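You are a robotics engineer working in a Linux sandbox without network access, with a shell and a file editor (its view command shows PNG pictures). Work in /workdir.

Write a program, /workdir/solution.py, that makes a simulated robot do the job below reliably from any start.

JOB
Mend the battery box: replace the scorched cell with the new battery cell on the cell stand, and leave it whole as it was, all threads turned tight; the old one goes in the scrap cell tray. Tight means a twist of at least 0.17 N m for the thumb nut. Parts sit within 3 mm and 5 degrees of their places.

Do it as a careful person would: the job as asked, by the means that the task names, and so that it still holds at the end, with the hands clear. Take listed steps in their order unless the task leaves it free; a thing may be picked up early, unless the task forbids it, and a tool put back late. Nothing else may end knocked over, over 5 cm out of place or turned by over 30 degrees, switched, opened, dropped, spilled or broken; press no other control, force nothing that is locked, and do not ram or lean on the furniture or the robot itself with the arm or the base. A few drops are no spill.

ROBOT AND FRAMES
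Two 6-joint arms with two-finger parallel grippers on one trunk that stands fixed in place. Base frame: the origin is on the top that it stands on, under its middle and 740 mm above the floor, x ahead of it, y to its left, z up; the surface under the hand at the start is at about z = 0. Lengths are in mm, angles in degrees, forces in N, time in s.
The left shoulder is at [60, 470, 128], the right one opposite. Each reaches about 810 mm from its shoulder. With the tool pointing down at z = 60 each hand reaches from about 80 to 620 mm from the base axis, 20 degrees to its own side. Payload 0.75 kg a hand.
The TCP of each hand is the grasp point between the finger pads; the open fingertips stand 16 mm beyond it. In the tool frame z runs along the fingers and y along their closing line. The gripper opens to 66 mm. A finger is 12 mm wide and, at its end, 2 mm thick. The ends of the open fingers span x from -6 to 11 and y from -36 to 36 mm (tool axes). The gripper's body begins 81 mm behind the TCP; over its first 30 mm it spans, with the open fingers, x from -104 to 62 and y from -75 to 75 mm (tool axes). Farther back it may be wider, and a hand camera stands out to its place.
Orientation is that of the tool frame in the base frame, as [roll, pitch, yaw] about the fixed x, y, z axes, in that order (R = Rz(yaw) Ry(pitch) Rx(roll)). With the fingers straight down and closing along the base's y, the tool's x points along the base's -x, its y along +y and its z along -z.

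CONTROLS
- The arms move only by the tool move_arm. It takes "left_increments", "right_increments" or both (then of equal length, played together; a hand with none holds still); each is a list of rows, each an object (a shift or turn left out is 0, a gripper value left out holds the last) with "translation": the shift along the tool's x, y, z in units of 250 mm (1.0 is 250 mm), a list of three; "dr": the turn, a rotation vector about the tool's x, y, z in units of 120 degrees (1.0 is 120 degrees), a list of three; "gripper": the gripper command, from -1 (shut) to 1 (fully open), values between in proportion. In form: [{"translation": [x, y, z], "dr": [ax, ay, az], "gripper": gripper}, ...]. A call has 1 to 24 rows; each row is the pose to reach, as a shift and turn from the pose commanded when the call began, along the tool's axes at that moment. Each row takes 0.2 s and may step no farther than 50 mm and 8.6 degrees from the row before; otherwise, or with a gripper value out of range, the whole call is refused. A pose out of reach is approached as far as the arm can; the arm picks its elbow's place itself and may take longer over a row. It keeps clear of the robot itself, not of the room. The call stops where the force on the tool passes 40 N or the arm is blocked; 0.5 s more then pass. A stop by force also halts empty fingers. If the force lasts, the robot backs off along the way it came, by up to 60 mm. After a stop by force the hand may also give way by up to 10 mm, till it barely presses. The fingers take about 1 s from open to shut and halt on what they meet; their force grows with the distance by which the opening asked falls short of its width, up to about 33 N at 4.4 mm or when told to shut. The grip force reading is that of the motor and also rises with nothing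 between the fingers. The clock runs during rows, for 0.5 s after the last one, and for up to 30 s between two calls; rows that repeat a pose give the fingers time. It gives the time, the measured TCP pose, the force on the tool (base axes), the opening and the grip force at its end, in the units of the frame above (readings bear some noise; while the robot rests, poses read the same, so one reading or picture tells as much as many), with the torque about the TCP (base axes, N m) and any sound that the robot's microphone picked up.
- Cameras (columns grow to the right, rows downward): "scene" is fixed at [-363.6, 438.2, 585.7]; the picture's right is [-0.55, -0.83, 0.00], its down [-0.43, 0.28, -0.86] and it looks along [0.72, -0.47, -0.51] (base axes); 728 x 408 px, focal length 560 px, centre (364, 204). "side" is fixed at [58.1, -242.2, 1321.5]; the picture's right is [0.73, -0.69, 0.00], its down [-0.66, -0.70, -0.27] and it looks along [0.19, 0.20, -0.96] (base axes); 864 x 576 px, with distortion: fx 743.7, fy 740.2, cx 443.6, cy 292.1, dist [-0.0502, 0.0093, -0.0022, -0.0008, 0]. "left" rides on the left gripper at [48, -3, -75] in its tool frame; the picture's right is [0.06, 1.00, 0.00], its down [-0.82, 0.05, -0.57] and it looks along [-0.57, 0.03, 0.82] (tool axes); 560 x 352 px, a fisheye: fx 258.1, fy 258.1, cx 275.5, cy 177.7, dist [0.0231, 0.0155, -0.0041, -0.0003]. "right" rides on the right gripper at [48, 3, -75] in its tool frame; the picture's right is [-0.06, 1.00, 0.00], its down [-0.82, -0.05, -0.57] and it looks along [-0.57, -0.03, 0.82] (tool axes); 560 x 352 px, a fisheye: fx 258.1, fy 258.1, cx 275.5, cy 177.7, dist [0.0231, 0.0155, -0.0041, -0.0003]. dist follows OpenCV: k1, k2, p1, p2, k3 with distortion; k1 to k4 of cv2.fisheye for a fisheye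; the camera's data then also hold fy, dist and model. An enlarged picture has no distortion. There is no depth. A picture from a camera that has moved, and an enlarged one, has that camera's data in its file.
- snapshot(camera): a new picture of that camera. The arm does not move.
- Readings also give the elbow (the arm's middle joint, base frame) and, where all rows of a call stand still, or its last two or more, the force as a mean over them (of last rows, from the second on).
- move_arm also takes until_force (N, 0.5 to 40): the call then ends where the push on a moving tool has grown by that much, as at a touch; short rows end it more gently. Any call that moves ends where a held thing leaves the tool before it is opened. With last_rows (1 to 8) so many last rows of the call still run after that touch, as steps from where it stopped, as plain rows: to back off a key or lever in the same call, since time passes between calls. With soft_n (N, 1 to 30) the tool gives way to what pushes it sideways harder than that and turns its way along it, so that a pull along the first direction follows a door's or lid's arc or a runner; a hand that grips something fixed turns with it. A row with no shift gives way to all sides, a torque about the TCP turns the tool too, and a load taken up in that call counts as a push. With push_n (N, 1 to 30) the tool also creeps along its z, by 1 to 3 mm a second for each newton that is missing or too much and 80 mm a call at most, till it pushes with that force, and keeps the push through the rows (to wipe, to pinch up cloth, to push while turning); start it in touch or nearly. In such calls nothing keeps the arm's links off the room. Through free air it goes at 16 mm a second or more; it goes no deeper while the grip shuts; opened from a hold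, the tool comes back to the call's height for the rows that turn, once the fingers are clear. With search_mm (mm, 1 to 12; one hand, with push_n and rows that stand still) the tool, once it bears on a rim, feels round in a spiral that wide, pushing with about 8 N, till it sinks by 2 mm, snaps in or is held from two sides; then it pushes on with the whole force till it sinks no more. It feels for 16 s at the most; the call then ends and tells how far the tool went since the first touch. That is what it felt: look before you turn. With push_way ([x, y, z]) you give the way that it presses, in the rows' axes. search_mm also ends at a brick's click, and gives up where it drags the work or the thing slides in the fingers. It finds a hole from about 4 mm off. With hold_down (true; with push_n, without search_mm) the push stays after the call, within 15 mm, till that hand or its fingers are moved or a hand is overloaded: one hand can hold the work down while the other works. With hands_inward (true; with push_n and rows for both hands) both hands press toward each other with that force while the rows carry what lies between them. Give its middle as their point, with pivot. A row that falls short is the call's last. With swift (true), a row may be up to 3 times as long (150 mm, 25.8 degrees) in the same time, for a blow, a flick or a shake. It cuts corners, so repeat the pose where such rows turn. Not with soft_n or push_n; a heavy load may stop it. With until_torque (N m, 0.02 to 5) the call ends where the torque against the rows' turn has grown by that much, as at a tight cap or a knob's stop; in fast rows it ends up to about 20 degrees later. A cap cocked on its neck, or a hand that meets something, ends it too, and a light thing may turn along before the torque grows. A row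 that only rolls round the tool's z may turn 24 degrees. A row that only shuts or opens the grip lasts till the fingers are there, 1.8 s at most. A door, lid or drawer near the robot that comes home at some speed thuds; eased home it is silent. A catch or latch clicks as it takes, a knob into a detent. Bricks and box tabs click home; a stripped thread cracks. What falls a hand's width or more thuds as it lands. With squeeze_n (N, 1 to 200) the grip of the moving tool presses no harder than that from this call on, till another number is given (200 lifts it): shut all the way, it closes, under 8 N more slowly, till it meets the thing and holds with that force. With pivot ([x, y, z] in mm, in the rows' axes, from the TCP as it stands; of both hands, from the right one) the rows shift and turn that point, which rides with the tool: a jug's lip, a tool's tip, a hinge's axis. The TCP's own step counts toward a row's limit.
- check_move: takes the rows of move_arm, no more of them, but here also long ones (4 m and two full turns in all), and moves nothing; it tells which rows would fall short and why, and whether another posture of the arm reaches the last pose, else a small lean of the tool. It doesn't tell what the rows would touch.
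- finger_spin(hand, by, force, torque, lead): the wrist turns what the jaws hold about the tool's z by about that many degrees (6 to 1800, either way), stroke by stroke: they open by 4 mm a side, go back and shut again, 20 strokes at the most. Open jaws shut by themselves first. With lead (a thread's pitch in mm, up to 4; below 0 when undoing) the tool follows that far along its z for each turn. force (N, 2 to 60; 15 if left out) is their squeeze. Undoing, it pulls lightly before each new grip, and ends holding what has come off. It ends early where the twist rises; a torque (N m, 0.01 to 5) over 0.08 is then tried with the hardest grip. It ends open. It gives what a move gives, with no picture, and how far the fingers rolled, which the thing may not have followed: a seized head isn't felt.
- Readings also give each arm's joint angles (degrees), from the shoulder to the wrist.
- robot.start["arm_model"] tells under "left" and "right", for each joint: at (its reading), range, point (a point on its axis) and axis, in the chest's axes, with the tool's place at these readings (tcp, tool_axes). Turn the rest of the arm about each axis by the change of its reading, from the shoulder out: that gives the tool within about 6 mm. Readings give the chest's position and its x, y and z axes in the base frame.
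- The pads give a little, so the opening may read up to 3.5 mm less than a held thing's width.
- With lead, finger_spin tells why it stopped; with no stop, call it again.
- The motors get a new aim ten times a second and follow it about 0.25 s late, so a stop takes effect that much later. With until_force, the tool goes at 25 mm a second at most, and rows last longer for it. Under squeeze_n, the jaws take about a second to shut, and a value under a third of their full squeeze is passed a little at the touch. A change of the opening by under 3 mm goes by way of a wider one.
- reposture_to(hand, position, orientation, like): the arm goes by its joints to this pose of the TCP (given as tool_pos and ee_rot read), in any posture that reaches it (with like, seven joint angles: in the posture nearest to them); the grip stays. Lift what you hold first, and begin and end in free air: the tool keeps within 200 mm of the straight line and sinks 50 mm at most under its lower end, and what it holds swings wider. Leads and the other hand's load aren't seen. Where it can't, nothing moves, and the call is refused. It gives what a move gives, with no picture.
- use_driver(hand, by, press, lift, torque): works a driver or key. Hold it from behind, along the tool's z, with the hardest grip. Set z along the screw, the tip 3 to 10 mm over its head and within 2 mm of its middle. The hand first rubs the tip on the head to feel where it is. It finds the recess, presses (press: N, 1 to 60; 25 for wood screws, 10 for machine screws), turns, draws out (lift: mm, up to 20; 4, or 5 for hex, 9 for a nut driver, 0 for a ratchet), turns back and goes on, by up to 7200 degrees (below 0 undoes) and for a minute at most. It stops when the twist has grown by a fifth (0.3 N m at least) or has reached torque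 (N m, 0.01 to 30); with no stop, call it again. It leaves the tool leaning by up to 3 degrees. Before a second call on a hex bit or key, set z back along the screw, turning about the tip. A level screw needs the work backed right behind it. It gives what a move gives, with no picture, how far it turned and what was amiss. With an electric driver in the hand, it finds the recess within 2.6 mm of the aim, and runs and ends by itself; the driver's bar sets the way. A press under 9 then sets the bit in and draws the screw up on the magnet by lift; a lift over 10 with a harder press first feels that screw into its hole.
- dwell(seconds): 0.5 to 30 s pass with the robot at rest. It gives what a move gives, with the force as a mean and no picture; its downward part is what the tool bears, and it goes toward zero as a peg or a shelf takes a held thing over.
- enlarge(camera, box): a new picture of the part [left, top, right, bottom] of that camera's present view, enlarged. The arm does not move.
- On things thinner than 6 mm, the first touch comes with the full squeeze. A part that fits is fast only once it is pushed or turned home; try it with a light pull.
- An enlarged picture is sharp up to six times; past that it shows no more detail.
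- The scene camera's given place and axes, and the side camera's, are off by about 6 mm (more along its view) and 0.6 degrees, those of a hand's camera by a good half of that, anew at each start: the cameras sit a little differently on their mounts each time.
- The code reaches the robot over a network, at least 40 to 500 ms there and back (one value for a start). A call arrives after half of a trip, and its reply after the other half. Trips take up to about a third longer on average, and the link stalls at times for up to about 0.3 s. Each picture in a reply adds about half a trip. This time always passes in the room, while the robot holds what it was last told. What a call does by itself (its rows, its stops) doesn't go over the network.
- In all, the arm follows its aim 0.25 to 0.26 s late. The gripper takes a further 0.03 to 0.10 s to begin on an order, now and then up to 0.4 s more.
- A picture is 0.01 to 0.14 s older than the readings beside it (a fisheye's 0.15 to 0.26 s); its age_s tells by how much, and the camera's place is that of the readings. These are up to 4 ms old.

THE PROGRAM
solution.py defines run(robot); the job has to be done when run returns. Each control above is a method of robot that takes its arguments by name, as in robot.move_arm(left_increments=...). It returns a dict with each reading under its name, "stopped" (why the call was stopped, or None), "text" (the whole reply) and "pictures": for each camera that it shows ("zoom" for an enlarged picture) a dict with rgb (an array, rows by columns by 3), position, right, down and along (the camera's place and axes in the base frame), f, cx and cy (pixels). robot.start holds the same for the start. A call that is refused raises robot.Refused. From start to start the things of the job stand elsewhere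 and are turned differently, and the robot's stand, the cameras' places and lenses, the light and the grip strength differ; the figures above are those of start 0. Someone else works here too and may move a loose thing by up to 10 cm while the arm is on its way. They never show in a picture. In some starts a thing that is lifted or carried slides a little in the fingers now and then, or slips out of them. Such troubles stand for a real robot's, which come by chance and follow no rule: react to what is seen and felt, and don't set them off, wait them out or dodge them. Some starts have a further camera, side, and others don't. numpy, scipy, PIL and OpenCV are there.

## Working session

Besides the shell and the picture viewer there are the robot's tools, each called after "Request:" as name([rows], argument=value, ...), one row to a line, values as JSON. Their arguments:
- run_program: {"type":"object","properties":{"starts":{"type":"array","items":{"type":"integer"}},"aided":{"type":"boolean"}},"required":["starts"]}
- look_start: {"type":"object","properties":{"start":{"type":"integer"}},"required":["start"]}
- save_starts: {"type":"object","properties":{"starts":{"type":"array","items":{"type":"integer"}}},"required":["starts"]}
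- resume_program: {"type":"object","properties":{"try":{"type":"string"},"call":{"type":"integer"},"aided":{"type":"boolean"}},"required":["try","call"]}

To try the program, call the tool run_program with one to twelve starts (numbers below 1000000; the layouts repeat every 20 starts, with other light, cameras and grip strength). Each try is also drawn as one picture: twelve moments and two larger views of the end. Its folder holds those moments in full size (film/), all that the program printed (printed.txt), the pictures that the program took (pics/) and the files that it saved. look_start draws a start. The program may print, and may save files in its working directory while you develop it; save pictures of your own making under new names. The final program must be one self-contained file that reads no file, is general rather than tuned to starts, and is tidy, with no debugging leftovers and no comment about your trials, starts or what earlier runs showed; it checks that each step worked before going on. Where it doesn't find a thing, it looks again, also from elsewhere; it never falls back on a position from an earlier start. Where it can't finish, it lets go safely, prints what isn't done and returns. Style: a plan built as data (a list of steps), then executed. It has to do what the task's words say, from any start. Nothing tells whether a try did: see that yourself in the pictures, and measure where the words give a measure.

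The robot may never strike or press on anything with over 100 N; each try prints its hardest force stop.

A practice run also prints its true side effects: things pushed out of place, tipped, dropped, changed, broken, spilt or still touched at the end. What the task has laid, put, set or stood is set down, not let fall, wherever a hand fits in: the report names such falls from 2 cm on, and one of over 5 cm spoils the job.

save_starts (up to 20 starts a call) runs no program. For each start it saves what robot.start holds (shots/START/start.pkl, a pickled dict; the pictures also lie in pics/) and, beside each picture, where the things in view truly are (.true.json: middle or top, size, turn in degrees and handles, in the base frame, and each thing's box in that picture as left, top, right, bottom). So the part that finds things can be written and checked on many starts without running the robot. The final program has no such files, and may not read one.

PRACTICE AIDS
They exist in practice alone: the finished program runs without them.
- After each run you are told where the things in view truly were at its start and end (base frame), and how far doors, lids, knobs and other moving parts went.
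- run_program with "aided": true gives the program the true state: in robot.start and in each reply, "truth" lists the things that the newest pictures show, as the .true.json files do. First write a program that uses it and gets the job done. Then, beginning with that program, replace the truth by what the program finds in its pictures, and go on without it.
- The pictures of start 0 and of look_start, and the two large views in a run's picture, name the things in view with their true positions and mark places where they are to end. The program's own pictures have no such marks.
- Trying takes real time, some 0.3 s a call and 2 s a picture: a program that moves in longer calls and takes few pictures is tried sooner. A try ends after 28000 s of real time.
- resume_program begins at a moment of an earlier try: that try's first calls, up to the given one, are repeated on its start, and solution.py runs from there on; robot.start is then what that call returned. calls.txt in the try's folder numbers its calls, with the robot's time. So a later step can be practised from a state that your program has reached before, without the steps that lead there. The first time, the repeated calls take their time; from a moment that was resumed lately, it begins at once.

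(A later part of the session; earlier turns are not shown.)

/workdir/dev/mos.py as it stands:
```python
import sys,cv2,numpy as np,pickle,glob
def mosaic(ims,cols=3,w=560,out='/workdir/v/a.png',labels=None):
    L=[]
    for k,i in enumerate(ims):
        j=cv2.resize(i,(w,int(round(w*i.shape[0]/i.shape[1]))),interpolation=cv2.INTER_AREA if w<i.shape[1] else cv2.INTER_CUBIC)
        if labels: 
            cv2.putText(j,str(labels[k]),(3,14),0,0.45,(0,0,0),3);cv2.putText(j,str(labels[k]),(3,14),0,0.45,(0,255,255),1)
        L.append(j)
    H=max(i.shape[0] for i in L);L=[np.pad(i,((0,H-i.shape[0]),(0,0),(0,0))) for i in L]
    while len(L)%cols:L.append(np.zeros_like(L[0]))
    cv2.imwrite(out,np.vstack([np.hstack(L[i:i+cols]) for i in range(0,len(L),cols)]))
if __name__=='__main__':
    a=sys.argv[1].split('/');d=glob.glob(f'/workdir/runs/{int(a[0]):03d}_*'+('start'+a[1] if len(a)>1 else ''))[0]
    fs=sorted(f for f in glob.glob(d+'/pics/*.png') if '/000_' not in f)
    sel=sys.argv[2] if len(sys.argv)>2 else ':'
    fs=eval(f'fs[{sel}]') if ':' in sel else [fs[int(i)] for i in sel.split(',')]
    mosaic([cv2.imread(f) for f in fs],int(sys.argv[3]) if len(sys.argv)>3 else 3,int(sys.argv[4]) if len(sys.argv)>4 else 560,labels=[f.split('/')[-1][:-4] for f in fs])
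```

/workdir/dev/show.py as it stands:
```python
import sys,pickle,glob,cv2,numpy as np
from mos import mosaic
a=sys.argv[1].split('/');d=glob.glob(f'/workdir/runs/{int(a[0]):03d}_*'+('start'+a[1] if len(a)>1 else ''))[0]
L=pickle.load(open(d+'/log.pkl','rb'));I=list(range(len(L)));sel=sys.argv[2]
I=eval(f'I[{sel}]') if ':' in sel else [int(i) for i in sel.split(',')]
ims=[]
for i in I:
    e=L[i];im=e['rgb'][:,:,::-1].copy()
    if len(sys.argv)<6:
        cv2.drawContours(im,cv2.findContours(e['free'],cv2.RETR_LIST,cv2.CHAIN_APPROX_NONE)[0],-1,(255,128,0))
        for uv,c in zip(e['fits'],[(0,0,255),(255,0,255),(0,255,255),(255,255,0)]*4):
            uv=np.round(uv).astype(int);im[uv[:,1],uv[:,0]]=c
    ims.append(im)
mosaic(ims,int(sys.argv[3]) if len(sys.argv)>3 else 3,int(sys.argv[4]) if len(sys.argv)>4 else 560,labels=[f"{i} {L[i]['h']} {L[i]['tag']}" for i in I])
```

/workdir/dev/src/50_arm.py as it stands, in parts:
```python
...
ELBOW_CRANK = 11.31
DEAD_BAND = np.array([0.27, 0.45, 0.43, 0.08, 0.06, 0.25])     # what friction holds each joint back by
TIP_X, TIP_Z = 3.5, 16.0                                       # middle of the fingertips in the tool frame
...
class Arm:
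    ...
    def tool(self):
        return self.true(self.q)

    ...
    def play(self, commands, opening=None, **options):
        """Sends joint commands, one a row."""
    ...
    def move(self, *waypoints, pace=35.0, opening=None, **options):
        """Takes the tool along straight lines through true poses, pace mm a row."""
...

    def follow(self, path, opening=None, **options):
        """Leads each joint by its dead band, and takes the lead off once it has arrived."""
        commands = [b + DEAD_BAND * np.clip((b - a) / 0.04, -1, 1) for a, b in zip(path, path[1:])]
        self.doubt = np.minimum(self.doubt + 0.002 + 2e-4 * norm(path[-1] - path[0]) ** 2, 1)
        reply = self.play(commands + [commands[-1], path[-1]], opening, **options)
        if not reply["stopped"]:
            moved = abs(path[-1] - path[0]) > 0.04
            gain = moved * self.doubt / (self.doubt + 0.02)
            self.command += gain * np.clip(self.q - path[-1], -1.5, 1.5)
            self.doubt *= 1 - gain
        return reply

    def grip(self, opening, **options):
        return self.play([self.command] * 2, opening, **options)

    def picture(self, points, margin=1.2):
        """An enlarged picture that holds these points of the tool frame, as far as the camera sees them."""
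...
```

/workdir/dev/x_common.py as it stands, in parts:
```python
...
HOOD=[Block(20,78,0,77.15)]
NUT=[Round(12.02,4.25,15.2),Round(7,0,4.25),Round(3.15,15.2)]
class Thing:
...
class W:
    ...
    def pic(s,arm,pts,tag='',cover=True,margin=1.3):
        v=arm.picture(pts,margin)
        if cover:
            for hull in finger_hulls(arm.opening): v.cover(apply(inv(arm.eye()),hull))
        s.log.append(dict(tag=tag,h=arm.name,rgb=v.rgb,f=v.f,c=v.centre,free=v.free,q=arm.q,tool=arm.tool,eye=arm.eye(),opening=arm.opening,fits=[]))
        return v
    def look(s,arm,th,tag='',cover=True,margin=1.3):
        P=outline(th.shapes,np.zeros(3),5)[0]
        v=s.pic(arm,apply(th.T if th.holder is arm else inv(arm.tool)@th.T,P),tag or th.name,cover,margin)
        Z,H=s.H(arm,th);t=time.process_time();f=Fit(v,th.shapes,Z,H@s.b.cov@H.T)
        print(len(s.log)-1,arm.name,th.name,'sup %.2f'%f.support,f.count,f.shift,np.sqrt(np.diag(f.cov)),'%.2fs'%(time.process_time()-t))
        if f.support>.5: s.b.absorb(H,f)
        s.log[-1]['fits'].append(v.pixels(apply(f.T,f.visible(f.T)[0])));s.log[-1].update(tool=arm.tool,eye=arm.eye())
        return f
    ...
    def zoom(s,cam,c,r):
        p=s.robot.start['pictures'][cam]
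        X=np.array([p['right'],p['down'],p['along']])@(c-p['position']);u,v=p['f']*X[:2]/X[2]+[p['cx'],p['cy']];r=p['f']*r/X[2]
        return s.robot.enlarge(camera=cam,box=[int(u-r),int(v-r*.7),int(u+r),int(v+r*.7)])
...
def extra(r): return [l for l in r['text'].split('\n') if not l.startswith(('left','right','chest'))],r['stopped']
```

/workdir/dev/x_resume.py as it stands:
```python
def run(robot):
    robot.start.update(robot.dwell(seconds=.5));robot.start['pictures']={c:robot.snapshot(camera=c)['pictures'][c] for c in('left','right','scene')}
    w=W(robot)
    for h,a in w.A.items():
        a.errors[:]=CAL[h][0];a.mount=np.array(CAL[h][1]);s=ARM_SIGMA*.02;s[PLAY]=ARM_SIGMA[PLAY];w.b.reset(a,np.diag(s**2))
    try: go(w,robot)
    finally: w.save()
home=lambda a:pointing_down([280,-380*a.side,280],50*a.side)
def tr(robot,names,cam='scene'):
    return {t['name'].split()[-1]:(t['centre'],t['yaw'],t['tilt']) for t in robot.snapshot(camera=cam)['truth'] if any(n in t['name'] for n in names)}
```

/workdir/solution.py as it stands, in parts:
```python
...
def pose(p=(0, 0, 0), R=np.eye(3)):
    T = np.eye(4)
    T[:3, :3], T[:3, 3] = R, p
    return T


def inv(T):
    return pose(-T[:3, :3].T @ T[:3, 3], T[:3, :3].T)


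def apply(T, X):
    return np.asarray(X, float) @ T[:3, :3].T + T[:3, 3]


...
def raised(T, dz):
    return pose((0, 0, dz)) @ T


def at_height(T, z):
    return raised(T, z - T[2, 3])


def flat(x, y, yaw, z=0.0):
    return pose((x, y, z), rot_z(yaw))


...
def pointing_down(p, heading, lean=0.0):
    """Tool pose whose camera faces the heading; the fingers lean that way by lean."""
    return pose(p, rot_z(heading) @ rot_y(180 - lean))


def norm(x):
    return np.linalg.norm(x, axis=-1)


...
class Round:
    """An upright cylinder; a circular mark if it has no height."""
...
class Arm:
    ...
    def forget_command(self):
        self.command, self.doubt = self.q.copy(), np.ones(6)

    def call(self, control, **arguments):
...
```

```bash
cd /workdir && python3 - <<'EOF'
s=open('dev/src/50_arm.py').read()
a=s.index('    def follow(');b=s.index('    def grip(')
s=s[:a]+'''    def follow(self, path, opening=None, **options):
        """Leads each joint by its dead band, and learns from where it comes to rest."""
        last = path[-1] - path[-2]
        if abs(last).max() > 1.5:
            path = path[:-1] + [path[-1] - share * last for share in (0.3, 0.08, 0)]
        moved = abs(path[-1] - path[0]) > 0.06
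        commands = [b + DEAD_BAND * np.sign(b - a) * (moved | (abs(b - a) > 0.06)) for a, b in zip(path, path[1:])]
        self.doubt = np.minimum(self.doubt + 0.004 + 2e-4 * norm(path[-1] - path[0]) ** 2, 1)
        reply = self.play(commands, opening, **options)
        if not reply["stopped"]:
            gain = moved * self.doubt / (self.doubt + 0.02)
            self.command += gain * np.clip(self.q - path[-1], -1.0, 1.0)
            self.doubt *= 1 - gain
        return reply

'''+s[b:]
s=s.replace('[0.27, 0.45, 0.43, 0.08, 0.06, 0.25]','[0.27, 0.65, 0.38, 0.12, 0.12, 0.40]')
open('dev/src/50_arm.py','w').write(s)
EOF
cat > dev/x6.py <<'EOF'
def go(w,robot):
    c=np.array([209.3,-39.6,0.]);B=flat(c[0],c[1],0);a=w.A['right']
    def stages(G,hs,tag):
        out=[]
        for h in hs:
            g=raised(G,h);r=a.move(g,pace=3);e=a.tool[:3,3]-g[:3,3];F=w.rd['right_wrist_force'][2]
            out.append('%g:(%.1f %.1f %.1f|%.0f)'%(h,*e,F))
            if F>9 or r['stopped']:break
        print(tag,' '.join(out),extra(r));return F<=9
    def views(T,z0,z1,tag,poses,y=78):
        for d,hd,ln in poses:
            a.move(T@pointing_down(d,hd,ln),opening=66);w.pic(a,apply(inv(a.tool)@T,[[x,y,z] for x in(-20,20) for y in(-y,y) for z in(z0,z1)]),tag,margin=1.05)
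    a.move(raised(a.tool,30))
    for name,y,zg,z0,top,px in(('bar',3.5,99.5,80,111,335),('spacer',3.5,87,68,111,120),('scorched',-20,81,12,24,None)):
        if name!='bar': views(B,40,110,name,[([0,-35,140],90,0),([-35,-25,145],20,0),([-70,0,140],0,10)])
        G=B@pointing_down([0,y,zg],90);a.move(at_height(G,140),opening=42);stages(G,[20,12,6,0],'to');w.pic(a,[[45,30,10],[-80,-30,10]],'pre');a.grip(0);print(name,a.opening)
        G=a.tool;L=top-z0
        st=lambda:print('     ',tr(robot,(name,'carrier'),'scene'))
        stages(G,list(range(4,L+16,7)),'up');st();w.pic(a,[[45,30,10],[-80,-30,10]],'held')
        for dx,dy in ((0,0),(2,0),(0,2),(3.5,0),(0,-3.5)) if px else ((0,0),(1.5,0),(0,1.5),(-3,0)):
            g=pose((dx,dy,0))@G;a.move(raised(g,L+22))
            ok=stages(g,[L+14,L+8,L+3,L-2,L-6],f'in {dx} {dy}');st();w.pic(a,[[45,30,10],[-80,-30,10]],f'in {dx} {dy}')
            if ok and dx+dy==0: stages(G,list(range(L-12,0,-6))+[0,-2],'seat');st()
            z=a.tool[2,3]-G[2,3];stages(G,list(np.round(np.arange(z+4,L+12,7))),'up')
        st()
        if px:
            P=pointing_down([px,-90,zg-z0],90);a.move(at_height(G,zg-z0+125),at_height(P,zg-z0+125),raised(P,20));stages(P,[12,6,1,-2],'put');a.grip(44);a.move(raised(P,50));w.pic(a,[[45,30,60],[-80,-30,60]],'down');a.move(raised(P,90));w.pic(a,[[80,30,100],[-80,-30,100]],'down');a.move(at_height(P,145))
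    a.move(at_height(G,165));w.pic(a,[[35,30,10],[-30,-30,10]],'held')
    P=pointing_down([65,-130,69],90);a.move(at_height(G,190),at_height(P,190),raised(P,20));stages(P,[12,6,1,-2],'put');a.grip(44);a.move(raised(P,40));w.pic(a,[[35,30,40],[-30,-30,40]],'down');a.move(at_height(P,145))
    views(B@pose([0,-23,0]),20,80,'gap',[([0,38,135],90,0),([0,45,110],90,0),([0,15,135],90,0),([20,0,135],0,0),([40,0,110],0,0)],y=35)
    w.zoom('scene',c+[0,0,55],90)
EOF
cat dev/src/*.py dev/x_common.py dev/cal10.py dev/x_resume.py dev/x6.py > solution.py; sed -n 40,110p runs/008_start10/calls.txt | tr '\n' ';'
```

```text
40 55.9 s snapshot;41 61.7 s move_arm;42 61.9 s snapshot;43 62.9 s move_arm;44 68.6 s move_arm;45 68.8 s snapshot;46 74.6 s move_arm;47 74.8 s snapshot;48 80.6 s move_arm;49 80.8 s snapshot;50 81.8 s move_arm;51 87.6 s move_arm;52 87.8 s snapshot;53 93.7 s move_arm;54 93.9 s snapshot;55 99.7 s move_arm;56 99.9 s snapshot;57 100.9 s move_arm;58 106.6 s move_arm;59 106.8 s snapshot;60 112.6 s move_arm;61 112.8 s snapshot;62 118.6 s move_arm;63 118.8 s snapshot;64 119.8 s move_arm;65 121.5 s move_arm;66 121.7 s enlarge;67 123.3 s move_arm;68 125.2 s move_arm;69 125.4 s snapshot;70 125.7 s enlarge;71 126.0 s snapshot;72 129.3 s move_arm;73 129.5 s enlarge;74 131.7 s move_arm;75 133.2 s move_arm;76 134.9 s move_arm;77 135.1 s enlarge;78 138.8 s move_arm;79 140.5 s move_arm;80 140.8 s enlarge;81 142.7 s move_arm;82 142.8 s enlarge;83 145.9 s move_arm;84 146.1 s enlarge;85 149.8 s move_arm;86 150.0 s enlarge;87 154.2 s move_arm;88 154.6 s enlarge;89 157.0 s move_arm;90 157.2 s enlarge;91 158.8 s move_arm;92 159.0 s enlarge;93 161.1 s move_arm;94 161.3 s enlarge;95 162.9 s move_arm;96 164.2 s move_arm;97 166.0 s move_arm;98 167.1 s move_arm;99 168.1 s move_arm;100 168.3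 s snapshot;101 169.3 s move_arm;102 169.5 s snapshot;103 170.5 s move_arm;104 170.7 s snapshot;105 171.7 s move_arm;106 171.9 s snapshot;107 172.9 s move_arm;108 173.1 s snapshot;109 174.1 s move_arm;110 174.3 s snapshot;
```

Request:
resume_program(try="009_start10", call=211, aided=true)

```text
start 10: the program crashed; ended at 467 s after 95 calls; force stops 0; side effects: none; picture: runs/013_start10/film.png
truly, at the start (base frame, mm): battery cell middle [155.0, -224.0, 33.0], turned 30.0 degrees; battery hood middle [210.0, -40.0, 63.0], turned -90.0 degrees; thumb nut middle [210.0, 26.0, 109.0], turned -90.0 degrees; thumb nut middle [210.0, -106.0, 109.0], turned -90.0 degrees; scrap cell tray top [190.0, 290.0, 3.0], turned -90.0 degrees; battery box leaflet middle [477.0, -81.0, 133.0], turned -92.0 degrees; cell carrier middle [210.0, -40.0, 60.0], turned -90.0 degrees; cell stand middle [150.0, -280.0, 9.0], turned -90.0 degrees; scrap cell tray middle [190.0, 290.0, 15.0], turned -90.0 degrees
truly, at the end (base frame, mm): battery cell middle [209.0, 6.0, 45.0], turned -90.0 degrees; battery cell middle [209.0, -17.0, 45.0], turned -90.0 degrees; battery cell middle [209.0, -40.0, 45.0], turned -90.0 degrees; battery cell middle [155.0, -224.0, 33.0], turned 30.0 degrees; battery cell middle [210.0, -86.0, 45.0], turned -90.0 degrees; cell spacer middle [209.0, -40.0, 74.0], turned -90.0 degrees; contact bar middle [335.0, -92.0, 4.0], turned -90.0 degrees; protection board middle [290.0, -96.0, 5.0], turned -90.0 degrees; battery hood middle [344.0, -332.0, 39.0], turned -90.0 degrees; thumb nut middle [297.0, 186.0, 8.0], turned -98.0 degrees; thumb nut middle [300.0, -269.0, 8.0], turned -94.0 degrees; scorched cell middle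 [210.0, -63.0, 45.0], turned -90.0 degrees; scrap cell tray top [190.0, 290.0, 3.0], turned -90.0 degrees; cell carrier middle [210.0, -40.0, 60.0], turned -90.0 degrees; cell stand middle [150.0, -280.0, 9.0], turned -90.0 degrees; battery box leaflet middle [477.0, -81.0, 133.0], turned -92.0 degrees
0)}
up 4:(0.0 -0.8 -2.8|-6) 11:(0.1 0.1 -1.3|-5) 18:(0.2 -0.1 -1.7|-6) 25:(-0.0 -0.5 -1.0|-4) 32:(0.3 0.1 1.1|-4) 39:(0.2 0.1 -0.7|-4) (['t: 407.2'], None)
in 2 0 45:(0.5 0.2 2.4|3) 39:(0.4 0.0 1.5|3) 34:(0.1 -0.3 1.4|4) 29:(-0.2 -0.4 -0.1|3) 25:(-0.6 -0.2 0.9|3) (['t: 414.9'], None)
      {'bar': ([210.0, -40.0, 110.0], -90.0, 0), 'carrier': ([210.0, -40.0, 60.0], -90.0, 0)}
up 30:(0.3 -1.0 -2.2|-5) 37:(-0.2 0.3 -1.4|-5) (['t: 418.1'], None)
in 0 2 45:(1.0 0.6 3.3|3) 39:(-0.1 0.1 -1.1|3) 34:(0.2 1.0 -0.1|4) 29:(1.4 0.9 2.0|7) 25:(1.3 0.9 6.0|14) (['t: 425.8'], None)
      {'bar': ([210.0, -37.0, 115.0], -90.0, 1), 'carrier': ([210.0, -40.0, 59.0], -90.0, 0)}
up 35:(-0.5 -1.1 -3.3|-4) 42:(-1.3 -0.9 -2.5|-5) (['t: 429.0'], None)
in 3.5 0 45:(0.4 0.9 0.1|2) 39:(0.2 -0.9 -0.0|1) 34:(0.6 -0.7 1.5|3) 29:(-0.3 1.4 2.7|4) 25:(-0.2 1.3 6.2|12) (['t: 436.9'], None)
      {'bar': ([212.0, -38.0, 115.0], -90.0, 0), 'carrier': ([210.0, -40.0, 59.0], -90.0, 0)}
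up 35:(0.1 -1.5 -2.8|-5) 42:(-0.4 -0.9 -3.8|-5) (['t: 440.2'], None)
in 0 -3.5 45:(0.8 1.7 3.8|2) 39:(-1.7 0.8 -1.1|2) 34:(0.3 -0.2 -1.1|1) 29:(1.0 0.5 2.6|5) 25:(1.1 0.6 6.2|13) (['t: 447.4'], None)
      {'bar': ([210.0, -43.0, 115.0], -90.0, 0), 'carrier': ([210.0, -40.0, 59.0], -90.0, 0)}
up 35:(-0.5 -0.8 -4.4|-2) 42:(-0.6 -1.6 -3.8|-5) (['t: 450.6'], None)
      {'bar': ([208.0, -41.0, 123.0], -90.0, 1), 'carrier': ([210.0, -40.0, 60.0], -90.0, 0)}
put 12:(-0.3 0.7 -0.4|2) 6:(-0.3 -1.8 -0.8|2) 1:(0.2 0.8 0.3|0) -2:(-0.4 1.3 1.0|3) (['t: 458.3'], None)
Traceback (most recent call last):
  File "solution.py", line 604, in run
    try: go(w,robot)
         ~~^^^^^^^^^
  File "solution.py", line 623, in go
    if name!='bar': views(B,40,110,name,[([0,-35,140],90,0),([-35,-25,145],20,0),([-70,0,140],0,10)])
                    ~~~~~^^^^^^^^^^^^^^^^^^^^^^^^^^^^^^^^^^^^^^^^^^^^^^^^^^^^^^^^^^^^^^^^^^^^^^^^^^^^
  File "solution.py", line 620, in views
    a.move(T@pointing_down(d,hd,ln),opening=66);w.pic(a,apply(inv(a.tool)@T,[[x,y,z] for x in(-20,20) for y in(-y,y) for z in(z0,z1)]),tag,margin=1.05)
                                                                                                                ^
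UnboundLocalError: cannot access local variable 'y' where it is not associated with a value
```

```bash
cd /workdir; head -12 runs/013_start10/printed.txt; sed -i 's/tag,poses,y=78)/tag,poses,Y=78)/; s/for y in(-y,y)/for y in(-Y,Y)/; s/for dx,dy in ((0,0),(2,0),(0,2),(3.5,0),(0,-3.5)) if px/for dx,dy in () if name=="bar" else ((0,0),(2,0),(0,2)) if px/' dev/x6.py; cat dev/src/*.py dev/x_common.py dev/cal10.py dev/x_resume.py dev/x6.py > solution.py
```

```text
to 20:(-0.9 0.9 -0.6|3) 12:(-0.9 1.0 0.3|3) 6:(1.0 -0.6 -0.7|2) 0:(0.2 -0.3 -1.3|5) (['t: 372.9'], None)
bar 22.9
up 4:(0.1 -0.8 -1.0|-4) 11:(-0.1 -0.4 -2.5|-6) 18:(0.0 0.6 -1.1|-5) 25:(0.2 0.3 -1.0|-5) 32:(-0.2 0.2 1.3|-3) 39:(-0.4 0.1 0.2|-6) 46:(-0.2 -0.4 0.8|-4) (['t: 383.7'], None)
      {'bar': ([209.0, -40.0, 132.0], -90.0, 0), 'carrier': ([210.0, -40.0, 60.0], -90.0, 0)}
in 0 0 45:(0.5 0.5 1.0|2) 39:(0.4 0.3 1.2|3) 34:(-1.2 -1.2 -0.1|-0) 29:(0.9 0.3 1.4|3) 25:(-0.1 -0.7 -0.7|3) (['t: 391.8'], None)
      {'bar': ([209.0, -40.0, 108.0], -90.0, 0), 'carrier': ([210.0, -40.0, 60.0], -90.0, 0)}
seat 19:(0.1 1.0 0.8|3) 13:(-0.0 -0.6 -0.4|2) 7:(0.8 0.4 0.4|3) 1:(0.7 0.3 -0.4|3) 0:(-0.0 -0.2 0.3|0) -2:(0.0 -0.0 2.2|7) (['t: 399.1'], None)
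      {'bar': ([209.0, -40.0, 84.0], -90.0, 0), 'carrier': ([209.0, -40.0, 60.0], -90.0, 0)}
up 4:(0.0 -0.8 -2.8|-6) 11:(0.1 0.1 -1.3|-5) 18:(0.2 -0.1 -1.7|-6) 25:(-0.0 -0.5 -1.0|-4) 32:(0.3 0.1 1.1|-4) 39:(0.2 0.1 -0.7|-4) (['t: 407.2'], None)
in 2 0 45:(0.5 0.2 2.4|3) 39:(0.4 0.0 1.5|3) 34:(0.1 -0.3 1.4|4) 29:(-0.2 -0.4 -0.1|3) 25:(-0.6 -0.2 0.9|3) (['t: 414.9'], None)
      {'bar': ([210.0, -40.0, 110.0], -90.0, 0), 'carrier': ([210.0, -40.0, 60.0], -90.0, 0)}
up 30:(0.3 -1.0 -2.2|-5) 37:(-0.2 0.3 -1.4|-5) (['t: 418.1'], None)
```

Request:
resume_program(try="009_start10", call=211, aided=true)

```text
start 10: the program crashed; ended at 565 s after 172 calls; force stops 0; side effects: none; picture: runs/014_start10/film.png
truly, at the start (base frame, mm): battery cell middle [155.0, -224.0, 33.0], turned 30.0 degrees; battery hood middle [210.0, -40.0, 63.0], turned -90.0 degrees; thumb nut middle [210.0, 26.0, 109.0], turned -90.0 degrees; thumb nut middle [210.0, -106.0, 109.0], turned -90.0 degrees; scrap cell tray top [190.0, 290.0, 3.0], turned -90.0 degrees; battery box leaflet middle [477.0, -81.0, 133.0], turned -92.0 degrees; cell carrier middle [210.0, -40.0, 60.0], turned -90.0 degrees; cell stand middle [150.0, -280.0, 9.0], turned -90.0 degrees; scrap cell tray middle [190.0, 290.0, 15.0], turned -90.0 degrees
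truly, at the end (base frame, mm): battery cell middle [209.0, 6.0, 45.0], turned -90.0 degrees; battery cell middle [209.0, -18.0, 45.0], turned -90.0 degrees; battery cell middle [209.0, -41.0, 45.0], turned -90.0 degrees; battery cell middle [155.0, -224.0, 33.0], turned 30.0 degrees; battery cell middle [209.0, -87.0, 45.0], turned -90.0 degrees; cell spacer middle [119.0, -94.0, 6.0], turned -90.0 degrees; contact bar middle [335.0, -94.0, 4.0], turned -90.0 degrees; protection board middle [290.0, -96.0, 5.0], turned -90.0 degrees; battery hood middle [344.0, -332.0, 39.0], turned -90.0 degrees; thumb nut middle [297.0, 186.0, 8.0], turned -98.0 degrees; thumb nut middle [300.0, -269.0, 8.0], turned -94.0 degrees; scorched cell middle [65.0, -133.0, 33.0], turned -90.0 degrees; scrap cell tray top [190.0, 290.0, 3.0], turned -90.0 degrees; cell carrier middle [209.0, -41.0, 60.0], turned -90.0 degrees; cell stand middle [150.0, -280.0, 9.0], turned -90.0 degrees; scrap cell tray middle [190.0, 290.0, 15.0], turned -90.0 degrees
 None)
scorched 16.9
up 4:(0.0 -0.6 -0.6|-5) 11:(-0.5 -0.4 -1.3|-5) 18:(0.0 -0.0 1.1|-4) 25:(-0.0 -1.0 -1.6|-6) (['t: 502.9'], None)
      {'cell': ([209.0, -64.0, 68.0], -90.0, 0), 'carrier': ([210.0, -41.0, 60.0], -90.0, 0)}
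in 0 0 26:(0.7 0.1 1.3|2) 20:(0.6 0.1 1.6|3) 15:(-0.1 0.8 -0.2|2) 10:(-0.3 -0.4 -0.3|3) 6:(-0.2 -0.7 -0.2|3) (['t: 511.1'], None)
      {'cell': ([209.0, -64.0, 50.0], -90.0, 0), 'carrier': ([210.0, -41.0, 60.0], -90.0, 0)}
seat 0:(0.2 0.3 0.2|3) -2:(0.2 0.3 1.8|6) (['t: 513.8'], None)
      {'cell': ([210.0, -63.0, 44.0], -90.0, 0), 'carrier': ([210.0, -41.0, 60.0], -90.0, 0)}
up 4:(-0.1 0.4 -1.2|-4) 11:(0.1 -0.1 -1.2|-6) 18:(-0.1 -0.5 -0.6|-5) (['t: 517.8'], None)
in 1.5 0 26:(1.4 0.2 0.6|3) 20:(-0.6 -0.0 -0.2|3) 15:(-0.0 0.6 0.7|3) 10:(0.5 0.3 1.3|3) 6:(-0.4 0.7 4.0|7) (['t: 525.3'], None)
      {'cell': ([211.0, -62.0, 55.0], -90.0, 0), 'carrier': ([210.0, -40.0, 60.0], -90.0, 0)}
up 14:(0.8 0.2 -0.3|-5) 21:(-0.2 -0.7 -1.4|-5) (['t: 528.5'], None)
in 0 1.5 26:(-0.8 0.2 -0.1|2) 20:(-0.3 -0.4 -1.0|2) 15:(-0.3 0.4 0.1|2) 10:(0.1 0.3 0.5|5) 6:(-0.0 0.1 0.1|3) (['t: 535.8'], None)
      {'cell': ([209.0, -62.0, 50.0], -90.0, 1), 'carrier': ([210.0, -40.0, 60.0], -90.0, 0)}
up 10:(-0.6 -0.2 -2.1|-3) 17:(-0.0 -0.6 0.2|-5) (['t: 539.0'], None)
in -3 0 26:(0.6 -1.8 0.2|3) 20:(-0.5 -0.7 -0.1|1) 15:(0.5 1.1 1.7|3) 10:(1.3 0.4 0.5|5) 6:(1.7 0.3 4.0|6) (['t: 546.5'], None)
      {'cell': ([208.0, -63.0, 55.0], -90.0, 0), 'carrier': ([209.0, -41.0, 60.0], -90.0, 0)}
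up 14:(-1.7 0.1 -1.8|-1) 21:(-0.6 0.1 -0.5|-5) (['t: 549.6'], None)
      {'cell': ([209.0, -64.0, 65.0], -90.0, 1), 'carrier': ([209.0, -41.0, 60.0], -90.0, 0)}
put 12:(2.8 -0.0 0.3|3) 6:(0.3 0.1 -0.3|3) 1:(0.4 0.5 -0.5|3) -2:(0.4 0.5 1.0|9) (['t: 559.4'], None)
Traceback (most recent call last):
  File "solution.py", line 604, in run
    try: go(w,robot)
         ~~^^^^^^^^^
  File "solution.py", line 638, in go
    views(B@pose([0,-23,0]),20,80,'gap',[([0,38,135],90,0),([0,45,110],90,0),([0,15,135],90,0),([20,0,135],0,0),([40,0,110],0,0)],y=35)
    ~~~~~^^^^^^^^^^^^^^^^^^^^^^^^^^^^^^^^^^^^^^^^^^^^^^^^^^^^^^^^^^^^^^^^^^^^^^^^^^^^^^^^^^^^^^^^^^^^^^^^^^^^^^^^^^^^^^^^^^^^^^^^^^^^^^
TypeError: go.<locals>.views() got an unexpected keyword argument 'y'. Did you mean 'Y'?
```

```bash
cd /workdir; head -32 runs/014_start10/printed.txt; python3 dev/show.py 14 4: 6 330 raw
```

```text
to 20:(0.5 0.5 -0.2|3) 12:(-0.5 0.1 -1.2|1) 6:(0.0 0.1 0.7|3) 0:(0.0 0.3 -0.3|5) (['t: 372.9'], None)
bar 22.9
up 4:(-0.0 -1.1 -1.9|-6) 11:(-0.3 0.3 -1.4|-4) 18:(0.2 0.4 -1.0|-4) 25:(0.0 -0.0 -0.3|-4) 32:(-0.1 0.2 0.5|-5) 39:(-0.2 0.2 0.1|-3) 46:(0.3 -0.6 0.8|-5) (['t: 384.0'], None)
      {'bar': ([210.0, -40.0, 131.0], -90.0, 0), 'carrier': ([210.0, -40.0, 60.0], -90.0, 0)}
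      {'bar': ([210.0, -40.0, 131.0], -90.0, 0), 'carrier': ([210.0, -40.0, 60.0], -90.0, 0)}
put 12:(-1.3 1.1 -1.1|3) 6:(-1.6 0.3 0.7|3) 1:(-0.6 -0.6 1.5|3) -2:(-0.4 -0.3 0.5|2) (['t: 392.4'], None)
to 20:(-0.8 0.5 0.6|3) 12:(1.1 -0.1 -1.2|4) 6:(0.4 1.1 -0.2|4) 0:(-0.1 -0.3 -0.0|1) (['t: 418.1'], None)
spacer 27.2
up 4:(0.2 -0.1 -2.2|-5) 11:(-0.4 -0.4 -0.9|-6) 18:(0.3 -0.9 -0.3|-5) 25:(-0.4 -0.8 0.3|-5) 32:(0.3 -0.1 -0.1|-6) 39:(0.0 -0.1 0.6|-4) 46:(-0.1 -0.3 -0.4|-4) 53:(0.2 -0.2 0.5|-4) (['t: 430.6'], None)
      {'spacer': ([210.0, -40.0, 127.0], -90.0, 0), 'carrier': ([209.0, -40.0, 60.0], -90.0, 0)}
in 0 0 57:(0.1 1.0 1.9|3) 51:(0.0 -0.2 0.3|2) 46:(0.5 1.1 0.9|3) 41:(0.7 1.9 1.9|11) (['t: 437.6'], None)
      {'spacer': ([210.0, -38.0, 117.0], -90.0, 0), 'carrier': ([210.0, -40.0, 59.0], -90.0, 0)}
up 47:(-0.3 -1.4 -2.5|-6) 54:(0.0 -0.1 0.1|-4) (['t: 440.9'], None)
in 2 0 57:(-0.0 -0.2 -0.2|2) 51:(-0.0 0.3 0.0|4) 46:(-0.4 -0.2 -1.0|2) 41:(-0.2 -0.4 2.6|4) 37:(-0.0 0.1 0.4|4) (['t: 448.3'], None)
      {'spacer': ([211.0, -40.0, 112.0], -90.0, 1), 'carrier': ([210.0, -40.0, 60.0], -90.0, 0)}
up 41:(0.8 -1.2 -0.7|-4) 48:(-0.5 -1.3 -0.4|-4) (['t: 451.4'], None)
in 0 2 57:(0.6 0.6 -0.9|4) 51:(0.1 1.7 -1.1|2) 46:(-0.1 0.2 -1.3|0) 41:(1.1 0.8 2.3|3) 37:(1.2 1.2 6.0|9) (['t: 458.9'], None)
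      {'spacer': ([210.0, -36.0, 117.0], -90.0, 0), 'carrier': ([210.0, -40.0, 59.0], -90.0, 0)}
up 47:(-0.5 -0.1 -2.0|-3) 54:(-0.6 -1.2 -2.0|-5) (['t: 462.1'], None)
      {'spacer': ([208.0, -41.0, 126.0], -90.0, 1), 'carrier': ([210.0, -40.0, 60.0], -90.0, 0)}
put 12:(2.0 -0.5 -0.1|4) 6:(1.3 0.3 0.9|3) 1:(-0.8 -0.1 0.3|3) -2:(-0.7 0.5 1.0|5) (['t: 470.1'], None)
to 20:(1.5 0.0 0.3|2) 12:(0.4 0.7 0.3|3) 6:(0.4 0.2 0.4|4) 0:(0.3 -0.3 0.5|3) (['t: 496.3'], None)
scorched 16.9
up 4:(0.0 -0.6 -0.6|-5) 11:(-0.5 -0.4 -1.3|-5) 18:(0.0 -0.0 1.1|-4) 25:(-0.0 -1.0 -1.6|-6) (['t: 502.9'], None)
      {'cell': ([209.0, -64.0, 68.0], -90.0, 0), 'carrier': ([210.0, -41.0, 60.0], -90.0, 0)}
in 0 0 26:(0.7 0.1 1.3|2) 20:(0.6 0.1 1.6|3) 15:(-0.1 0.8 -0.2|2) 10:(-0.3 -0.4 -0.3|3) 6:(-0.2 -0.7 -0.2|3) (['t: 511.1'], None)
      {'cell': ([209.0, -64.0, 50.0], -90.0, 0), 'carrier': ([210.0, -41.0, 60.0], -90.0, 0)}
seat 0:(0.2 0.3 0.2|3) -2:(0.2 0.3 1.8|6) (['t: 513.8'], None)
      {'cell': ([210.0, -63.0, 44.0], -90.0, 0), 'carrier': ([210.0, -41.0, 60.0], -90.0, 0)}
up 4:(-0.1 0.4 -1.2|-4) 11:(0.1 -0.1 -1.2|-6) 18:(-0.1 -0.5 -0.6|-5) (['t: 517.8'], None)
in 1.5 0 26:(1.4 0.2 0.6|3) 20:(-0.6 -0.0 -0.2|3) 15:(-0.0 0.6 0.7|3) 10:(0.5 0.3 1.3|3) 6:(-0.4 0.7 4.0|7) (['t: 525.3'], None)
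      {'cell': ([211.0, -62.0, 55.0], -90.0, 0), 'carrier': ([210.0, -40.0, 60.0], -90.0, 0)}
```

View /workdir/v/a.png

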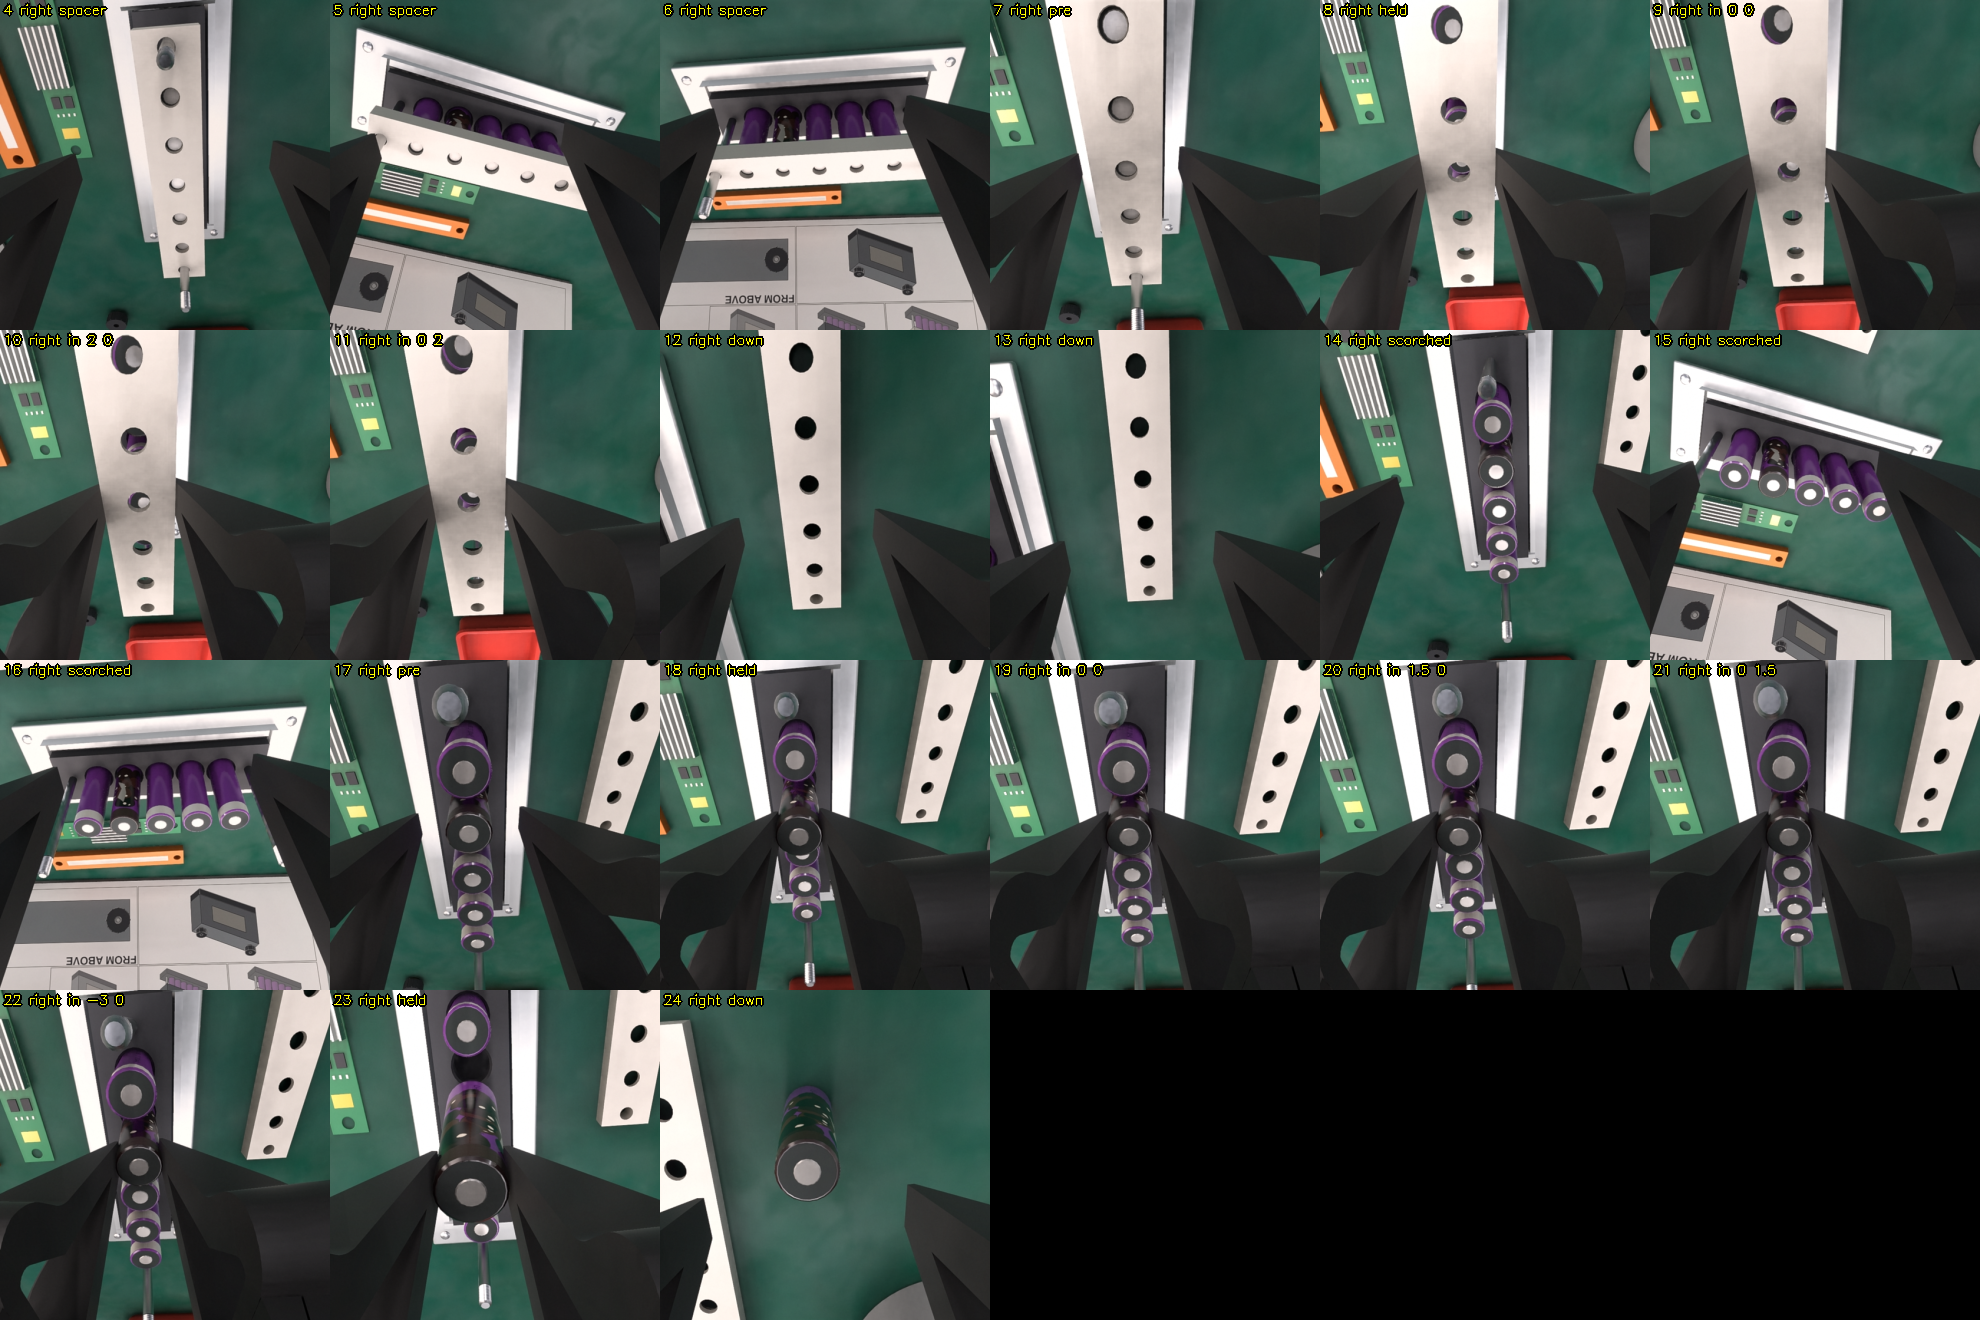

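```bash
cd /workdir
cat > dev/x7.py <<'EOF'
def go(w,robot):
    c=np.array([210,-40,0.]);B=flat(c[0],c[1],0);a=w.A['right'];h='right'
    def nut(): return [{k:v for k,v in t.items() if k not in('box','size','name')} for t in robot.snapshot(camera=h)['truth'] if 'nut' in t['name'] and t['centre'][1]<-40]
    def stages(G,hs,tag):
        out=[]
        for h in hs:
            g=raised(G,h);r=a.move(g,pace=3);e=a.tool[:3,3]-g[:3,3];F=w.rd['right_wrist_force'][2]
            out.append('%g:(%.1f %.1f %.1f|%.0f)'%(h,*e,F))
            if F>9 or r['stopped']:break
        print(tag,' '.join(out),extra(r));return F<=9
    print(a.tool[:3,3],nut(),tr(robot,('hood','carrier')))
    N=Thing('nut',NUT,inv(pointing_down([0,0,13.8],90)),w.b,[2,1,2,.5,2,.01]);N.holder=a;w.look(a,N)
    Hd=Thing('hood',HOOD+[Round(4.25,77.15,y=66),Round(4.25,77.15,y=-66)],raised(B,24),w.b,[1,1,.2,.2,.2,.5]);w.look(a,Hd);print(Hd.T[:3,3],N.T[:3,3])
    G=pose(apply(Hd.T,[0,-66,107.2-24]))@inv(N.T)
    for dx,dy in ((0,0),(1.2,0),(0,-1.2),(-2,0),(0,0)):
        g=pose((dx,dy,0))@G;a.move(raised(g,24));stages(g,[17,11,7,2,-2],f'in {dx} {dy}');print('   ',nut());w.pic(a,[[25,25,10],[-25,-25,10]],f'in {dx} {dy}')
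    w.zoom('scene',c+[0,-66,108],25)
    row=lambda ang,g=None:dict({'dr':[0,0,ang/120]},**({} if g is None else {'gripper':g/33-1}))
    mv=lambda rows,**kw:a.call('move_arm',**{h+'_increments':rows},**kw)
    st=lambda r:print(extra(r),'q6 %.1f'%a.q[5],a.opening,w.rd[h+'_finger_force'],a.tool[:3,3]-G[:3,3],w.rd[h+'_wrist_force'],w.rd[h+'_moment'],nut())
    st(mv([row(24*j) for j in range(1,6)]))
    for i in range(14):
        mv([row(0,34)]+[dict(row(-24*j),translation=[0,0,.4/250*(i>2)]) for j in range(1,11)]+[dict(row(-240,0),translation=[0,0,.4/250*(i>2)])],squeeze_n=12)
        q=a.q[5];r=mv([row(16*j) for j in range(1,16)],until_torque=.1);st(r)
        if a.q[5]-q<230:break
    w.zoom('scene',c+[0,-66,108],25)
    for sq in (12,20,200):
        d=-60-a.q[5];mv([row(0,34)]+[row(d*j/10) for j in range(1,11)]+[row(d,0)],squeeze_n=sq)
        for s in (1,1,1,1,2,2,4,4,8,16): st(mv([row(s)]*3))
    st(mv([row(0,40)]));a.forget_command();a.move(raised(a.tool,40))
EOF
cat dev/src/*.py dev/x_common.py dev/cal10.py dev/x_resume.py dev/x7.py > solution.py
```

```text
(no output)
```

Request:
resume_program(try="008_start10", call=68, aided=true)

```text
start 10: the program ran to its end; ended at 401 s after 152 calls; force stops 0; side effects: none; picture: runs/015_start10/film.png
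truly, at the start (base frame, mm): battery cell middle [155.0, -224.0, 33.0], turned 30.0 degrees; battery hood middle [210.0, -40.0, 63.0], turned -90.0 degrees; thumb nut middle [210.0, 26.0, 109.0], turned -90.0 degrees; thumb nut middle [210.0, -106.0, 109.0], turned -90.0 degrees; scrap cell tray top [190.0, 290.0, 3.0], turned -90.0 degrees; battery box leaflet middle [477.0, -81.0, 133.0], turned -92.0 degrees; cell carrier middle [210.0, -40.0, 60.0], turned -90.0 degrees; cell stand middle [150.0, -280.0, 9.0], turned -90.0 degrees; scrap cell tray middle [190.0, 290.0, 15.0], turned -90.0 degrees
truly, at the end (base frame, mm): battery cell middle [155.0, -224.0, 33.0], turned 30.0 degrees; battery hood middle [210.0, -72.0, 68.0], turned -90.0 degrees; thumb nut middle [210.0, -3.0, 109.0], turned -90.0 degrees; thumb nut middle [35.0, -207.0, 8.0], turned 9.0 degrees; scrap cell tray top [190.0, 290.0, 3.0], turned -90.0 degrees; cell carrier middle [210.0, -72.0, 65.0], turned -90.0 degrees; cell stand middle [150.0, -280.0, 9.0], turned -90.0 degrees; battery box leaflet middle [477.0, -81.0, 133.0], turned -92.0 degrees; scrap cell tray middle [190.0, 290.0, 15.0], turned -90.0 degrees; steel weight middle [-65.0, 160.0, 10.0], turned -92.0 degrees
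56 -2.03  1.45] [-1.9, -5.0, -0.8] [-0.09, -0.02, 0.03] [{'centre': [35.0, -207.0, 8.0], 'yaw': 9.0, 'tilt': 180, 'foot_top_z': [0.0, 15.0]}]
(['t: 375.1'], None) q6 -35.9 0.0 20.1 [-0.09 -1.05  1.41] [-0.1, -3.1, -0.3] [0.06, -0.04, 0.12] [{'centre': [35.0, -207.0, 8.0], 'yaw': 9.0, 'tilt': 180, 'foot_top_z': [0.0, 15.0]}]
(['t: 376.8'], None) q6 -19.9 0.0 20.6 [ 0.08 -1.1   1.42] [0.4, -2.7, 0.2] [0.04, 0.07, 0.11] [{'centre': [35.0, -207.0, 8.0], 'yaw': 9.0, 'tilt': 180, 'foot_top_z': [0.0, 15.0]}]
(['t: 382.8'], None) q6 -58.8 0.0 26.0 [-0.13 -1.43  1.01] [0.1, 0.4, 0.5] [-0.08, -0.04, 0.03] [{'centre': [35.0, -207.0, 8.0], 'yaw': 9.0, 'tilt': 180, 'foot_top_z': [0.0, 15.0]}]
(['t: 384.4'], None) q6 -58.1 0.0 26.0 [ 0.25 -1.54  1.02] [0.6, -0.8, 0.6] [0.09, 0.05, 0.12] [{'centre': [35.0, -207.0, 8.0], 'yaw': 9.0, 'tilt': 180, 'foot_top_z': [0.0, 15.0]}]
(['t: 386.1'], None) q6 -57.3 0.0 25.8 [-0.49 -1.24  0.86] [-0.2, 1.2, 1.9] [-0.1, 0.0, 0.14] [{'centre': [35.0, -207.0, 8.0], 'yaw': 9.0, 'tilt': 180, 'foot_top_z': [0.0, 15.0]}]
(['t: 387.7'], None) q6 -55.8 0.0 26.1 [ 0.58 -1.37  0.39] [1.6, 2.1, -0.7] [0.12, 0.02, 0.09] [{'centre': [35.0, -207.0, 8.0], 'yaw': 9.0, 'tilt': 180, 'foot_top_z': [0.0, 15.0]}]
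(['t: 389.3'], None) q6 -54.1 0.0 26.1 [ 0.33 -1.65  0.38] [0.9, 2.3, 1.1] [-0.09, 0.01, 0.09] [{'centre': [35.0, -207.0, 8.0], 'yaw': 9.0, 'tilt': 180, 'foot_top_z': [0.0, 15.0]}]
(['t: 390.9'], None) q6 -51.7 0.0 25.7 [-0.11 -3.03  0.49] [-1.5, -4.5, -0.4] [-0.07, 0.07, 0.12] [{'centre': [35.0, -207.0, 8.0], 'yaw': 9.0, 'tilt': 180, 'foot_top_z': [0.0, 15.0]}]
(['t: 392.5'], None) q6 -47.7 0.0 25.4 [ 0.32 -1.81  0.36] [1.1, 1.8, 0.4] [-0.06, 0.07, 0.1] [{'centre': [35.0, -207.0, 8.0], 'yaw': 9.0, 'tilt': 180, 'foot_top_z': [0.0, 15.0]}]
(['t: 394.1'], None) q6 -43.6 0.0 25.8 [ 0.05 -2.04  0.35] [-0.8, -1.3, -0.2] [0.1, 0.06, 0.09] [{'centre': [35.0, -207.0, 8.0], 'yaw': 9.0, 'tilt': 180, 'foot_top_z': [0.0, 15.0]}]
(['t: 395.7'], None) q6 -36.0 0.0 25.4 [ 0.05 -1.32  0.36] [2.1, 5.0, 0.8] [-0.06, 0.12, 0.1] [{'centre': [35.0, -207.0, 8.0], 'yaw': 9.0, 'tilt': 180, 'foot_top_z': [0.0, 15.0]}]
(['t: 397.4'], None) q6 -19.9 0.0 25.8 [-0.   -1.77  0.4 ] [2.6, 3.1, 1.0] [0.07, 0.03, 0.08] [{'centre': [35.0, -207.0, 8.0], 'yaw': 9.0, 'tilt': 180, 'foot_top_z': [0.0, 15.0]}]
(['t: 399.2'], None) q6 -19.9 40.0 0.0 [-0.53 -1.58  0.23] [1.9, 3.7, -0.3] [0.05, -0.06, 0.11] [{'centre': [35.0, -207.0, 8.0], 'yaw': 9.0, 'tilt': 180, 'foot_top_z': [0.0, 15.0]}]
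```

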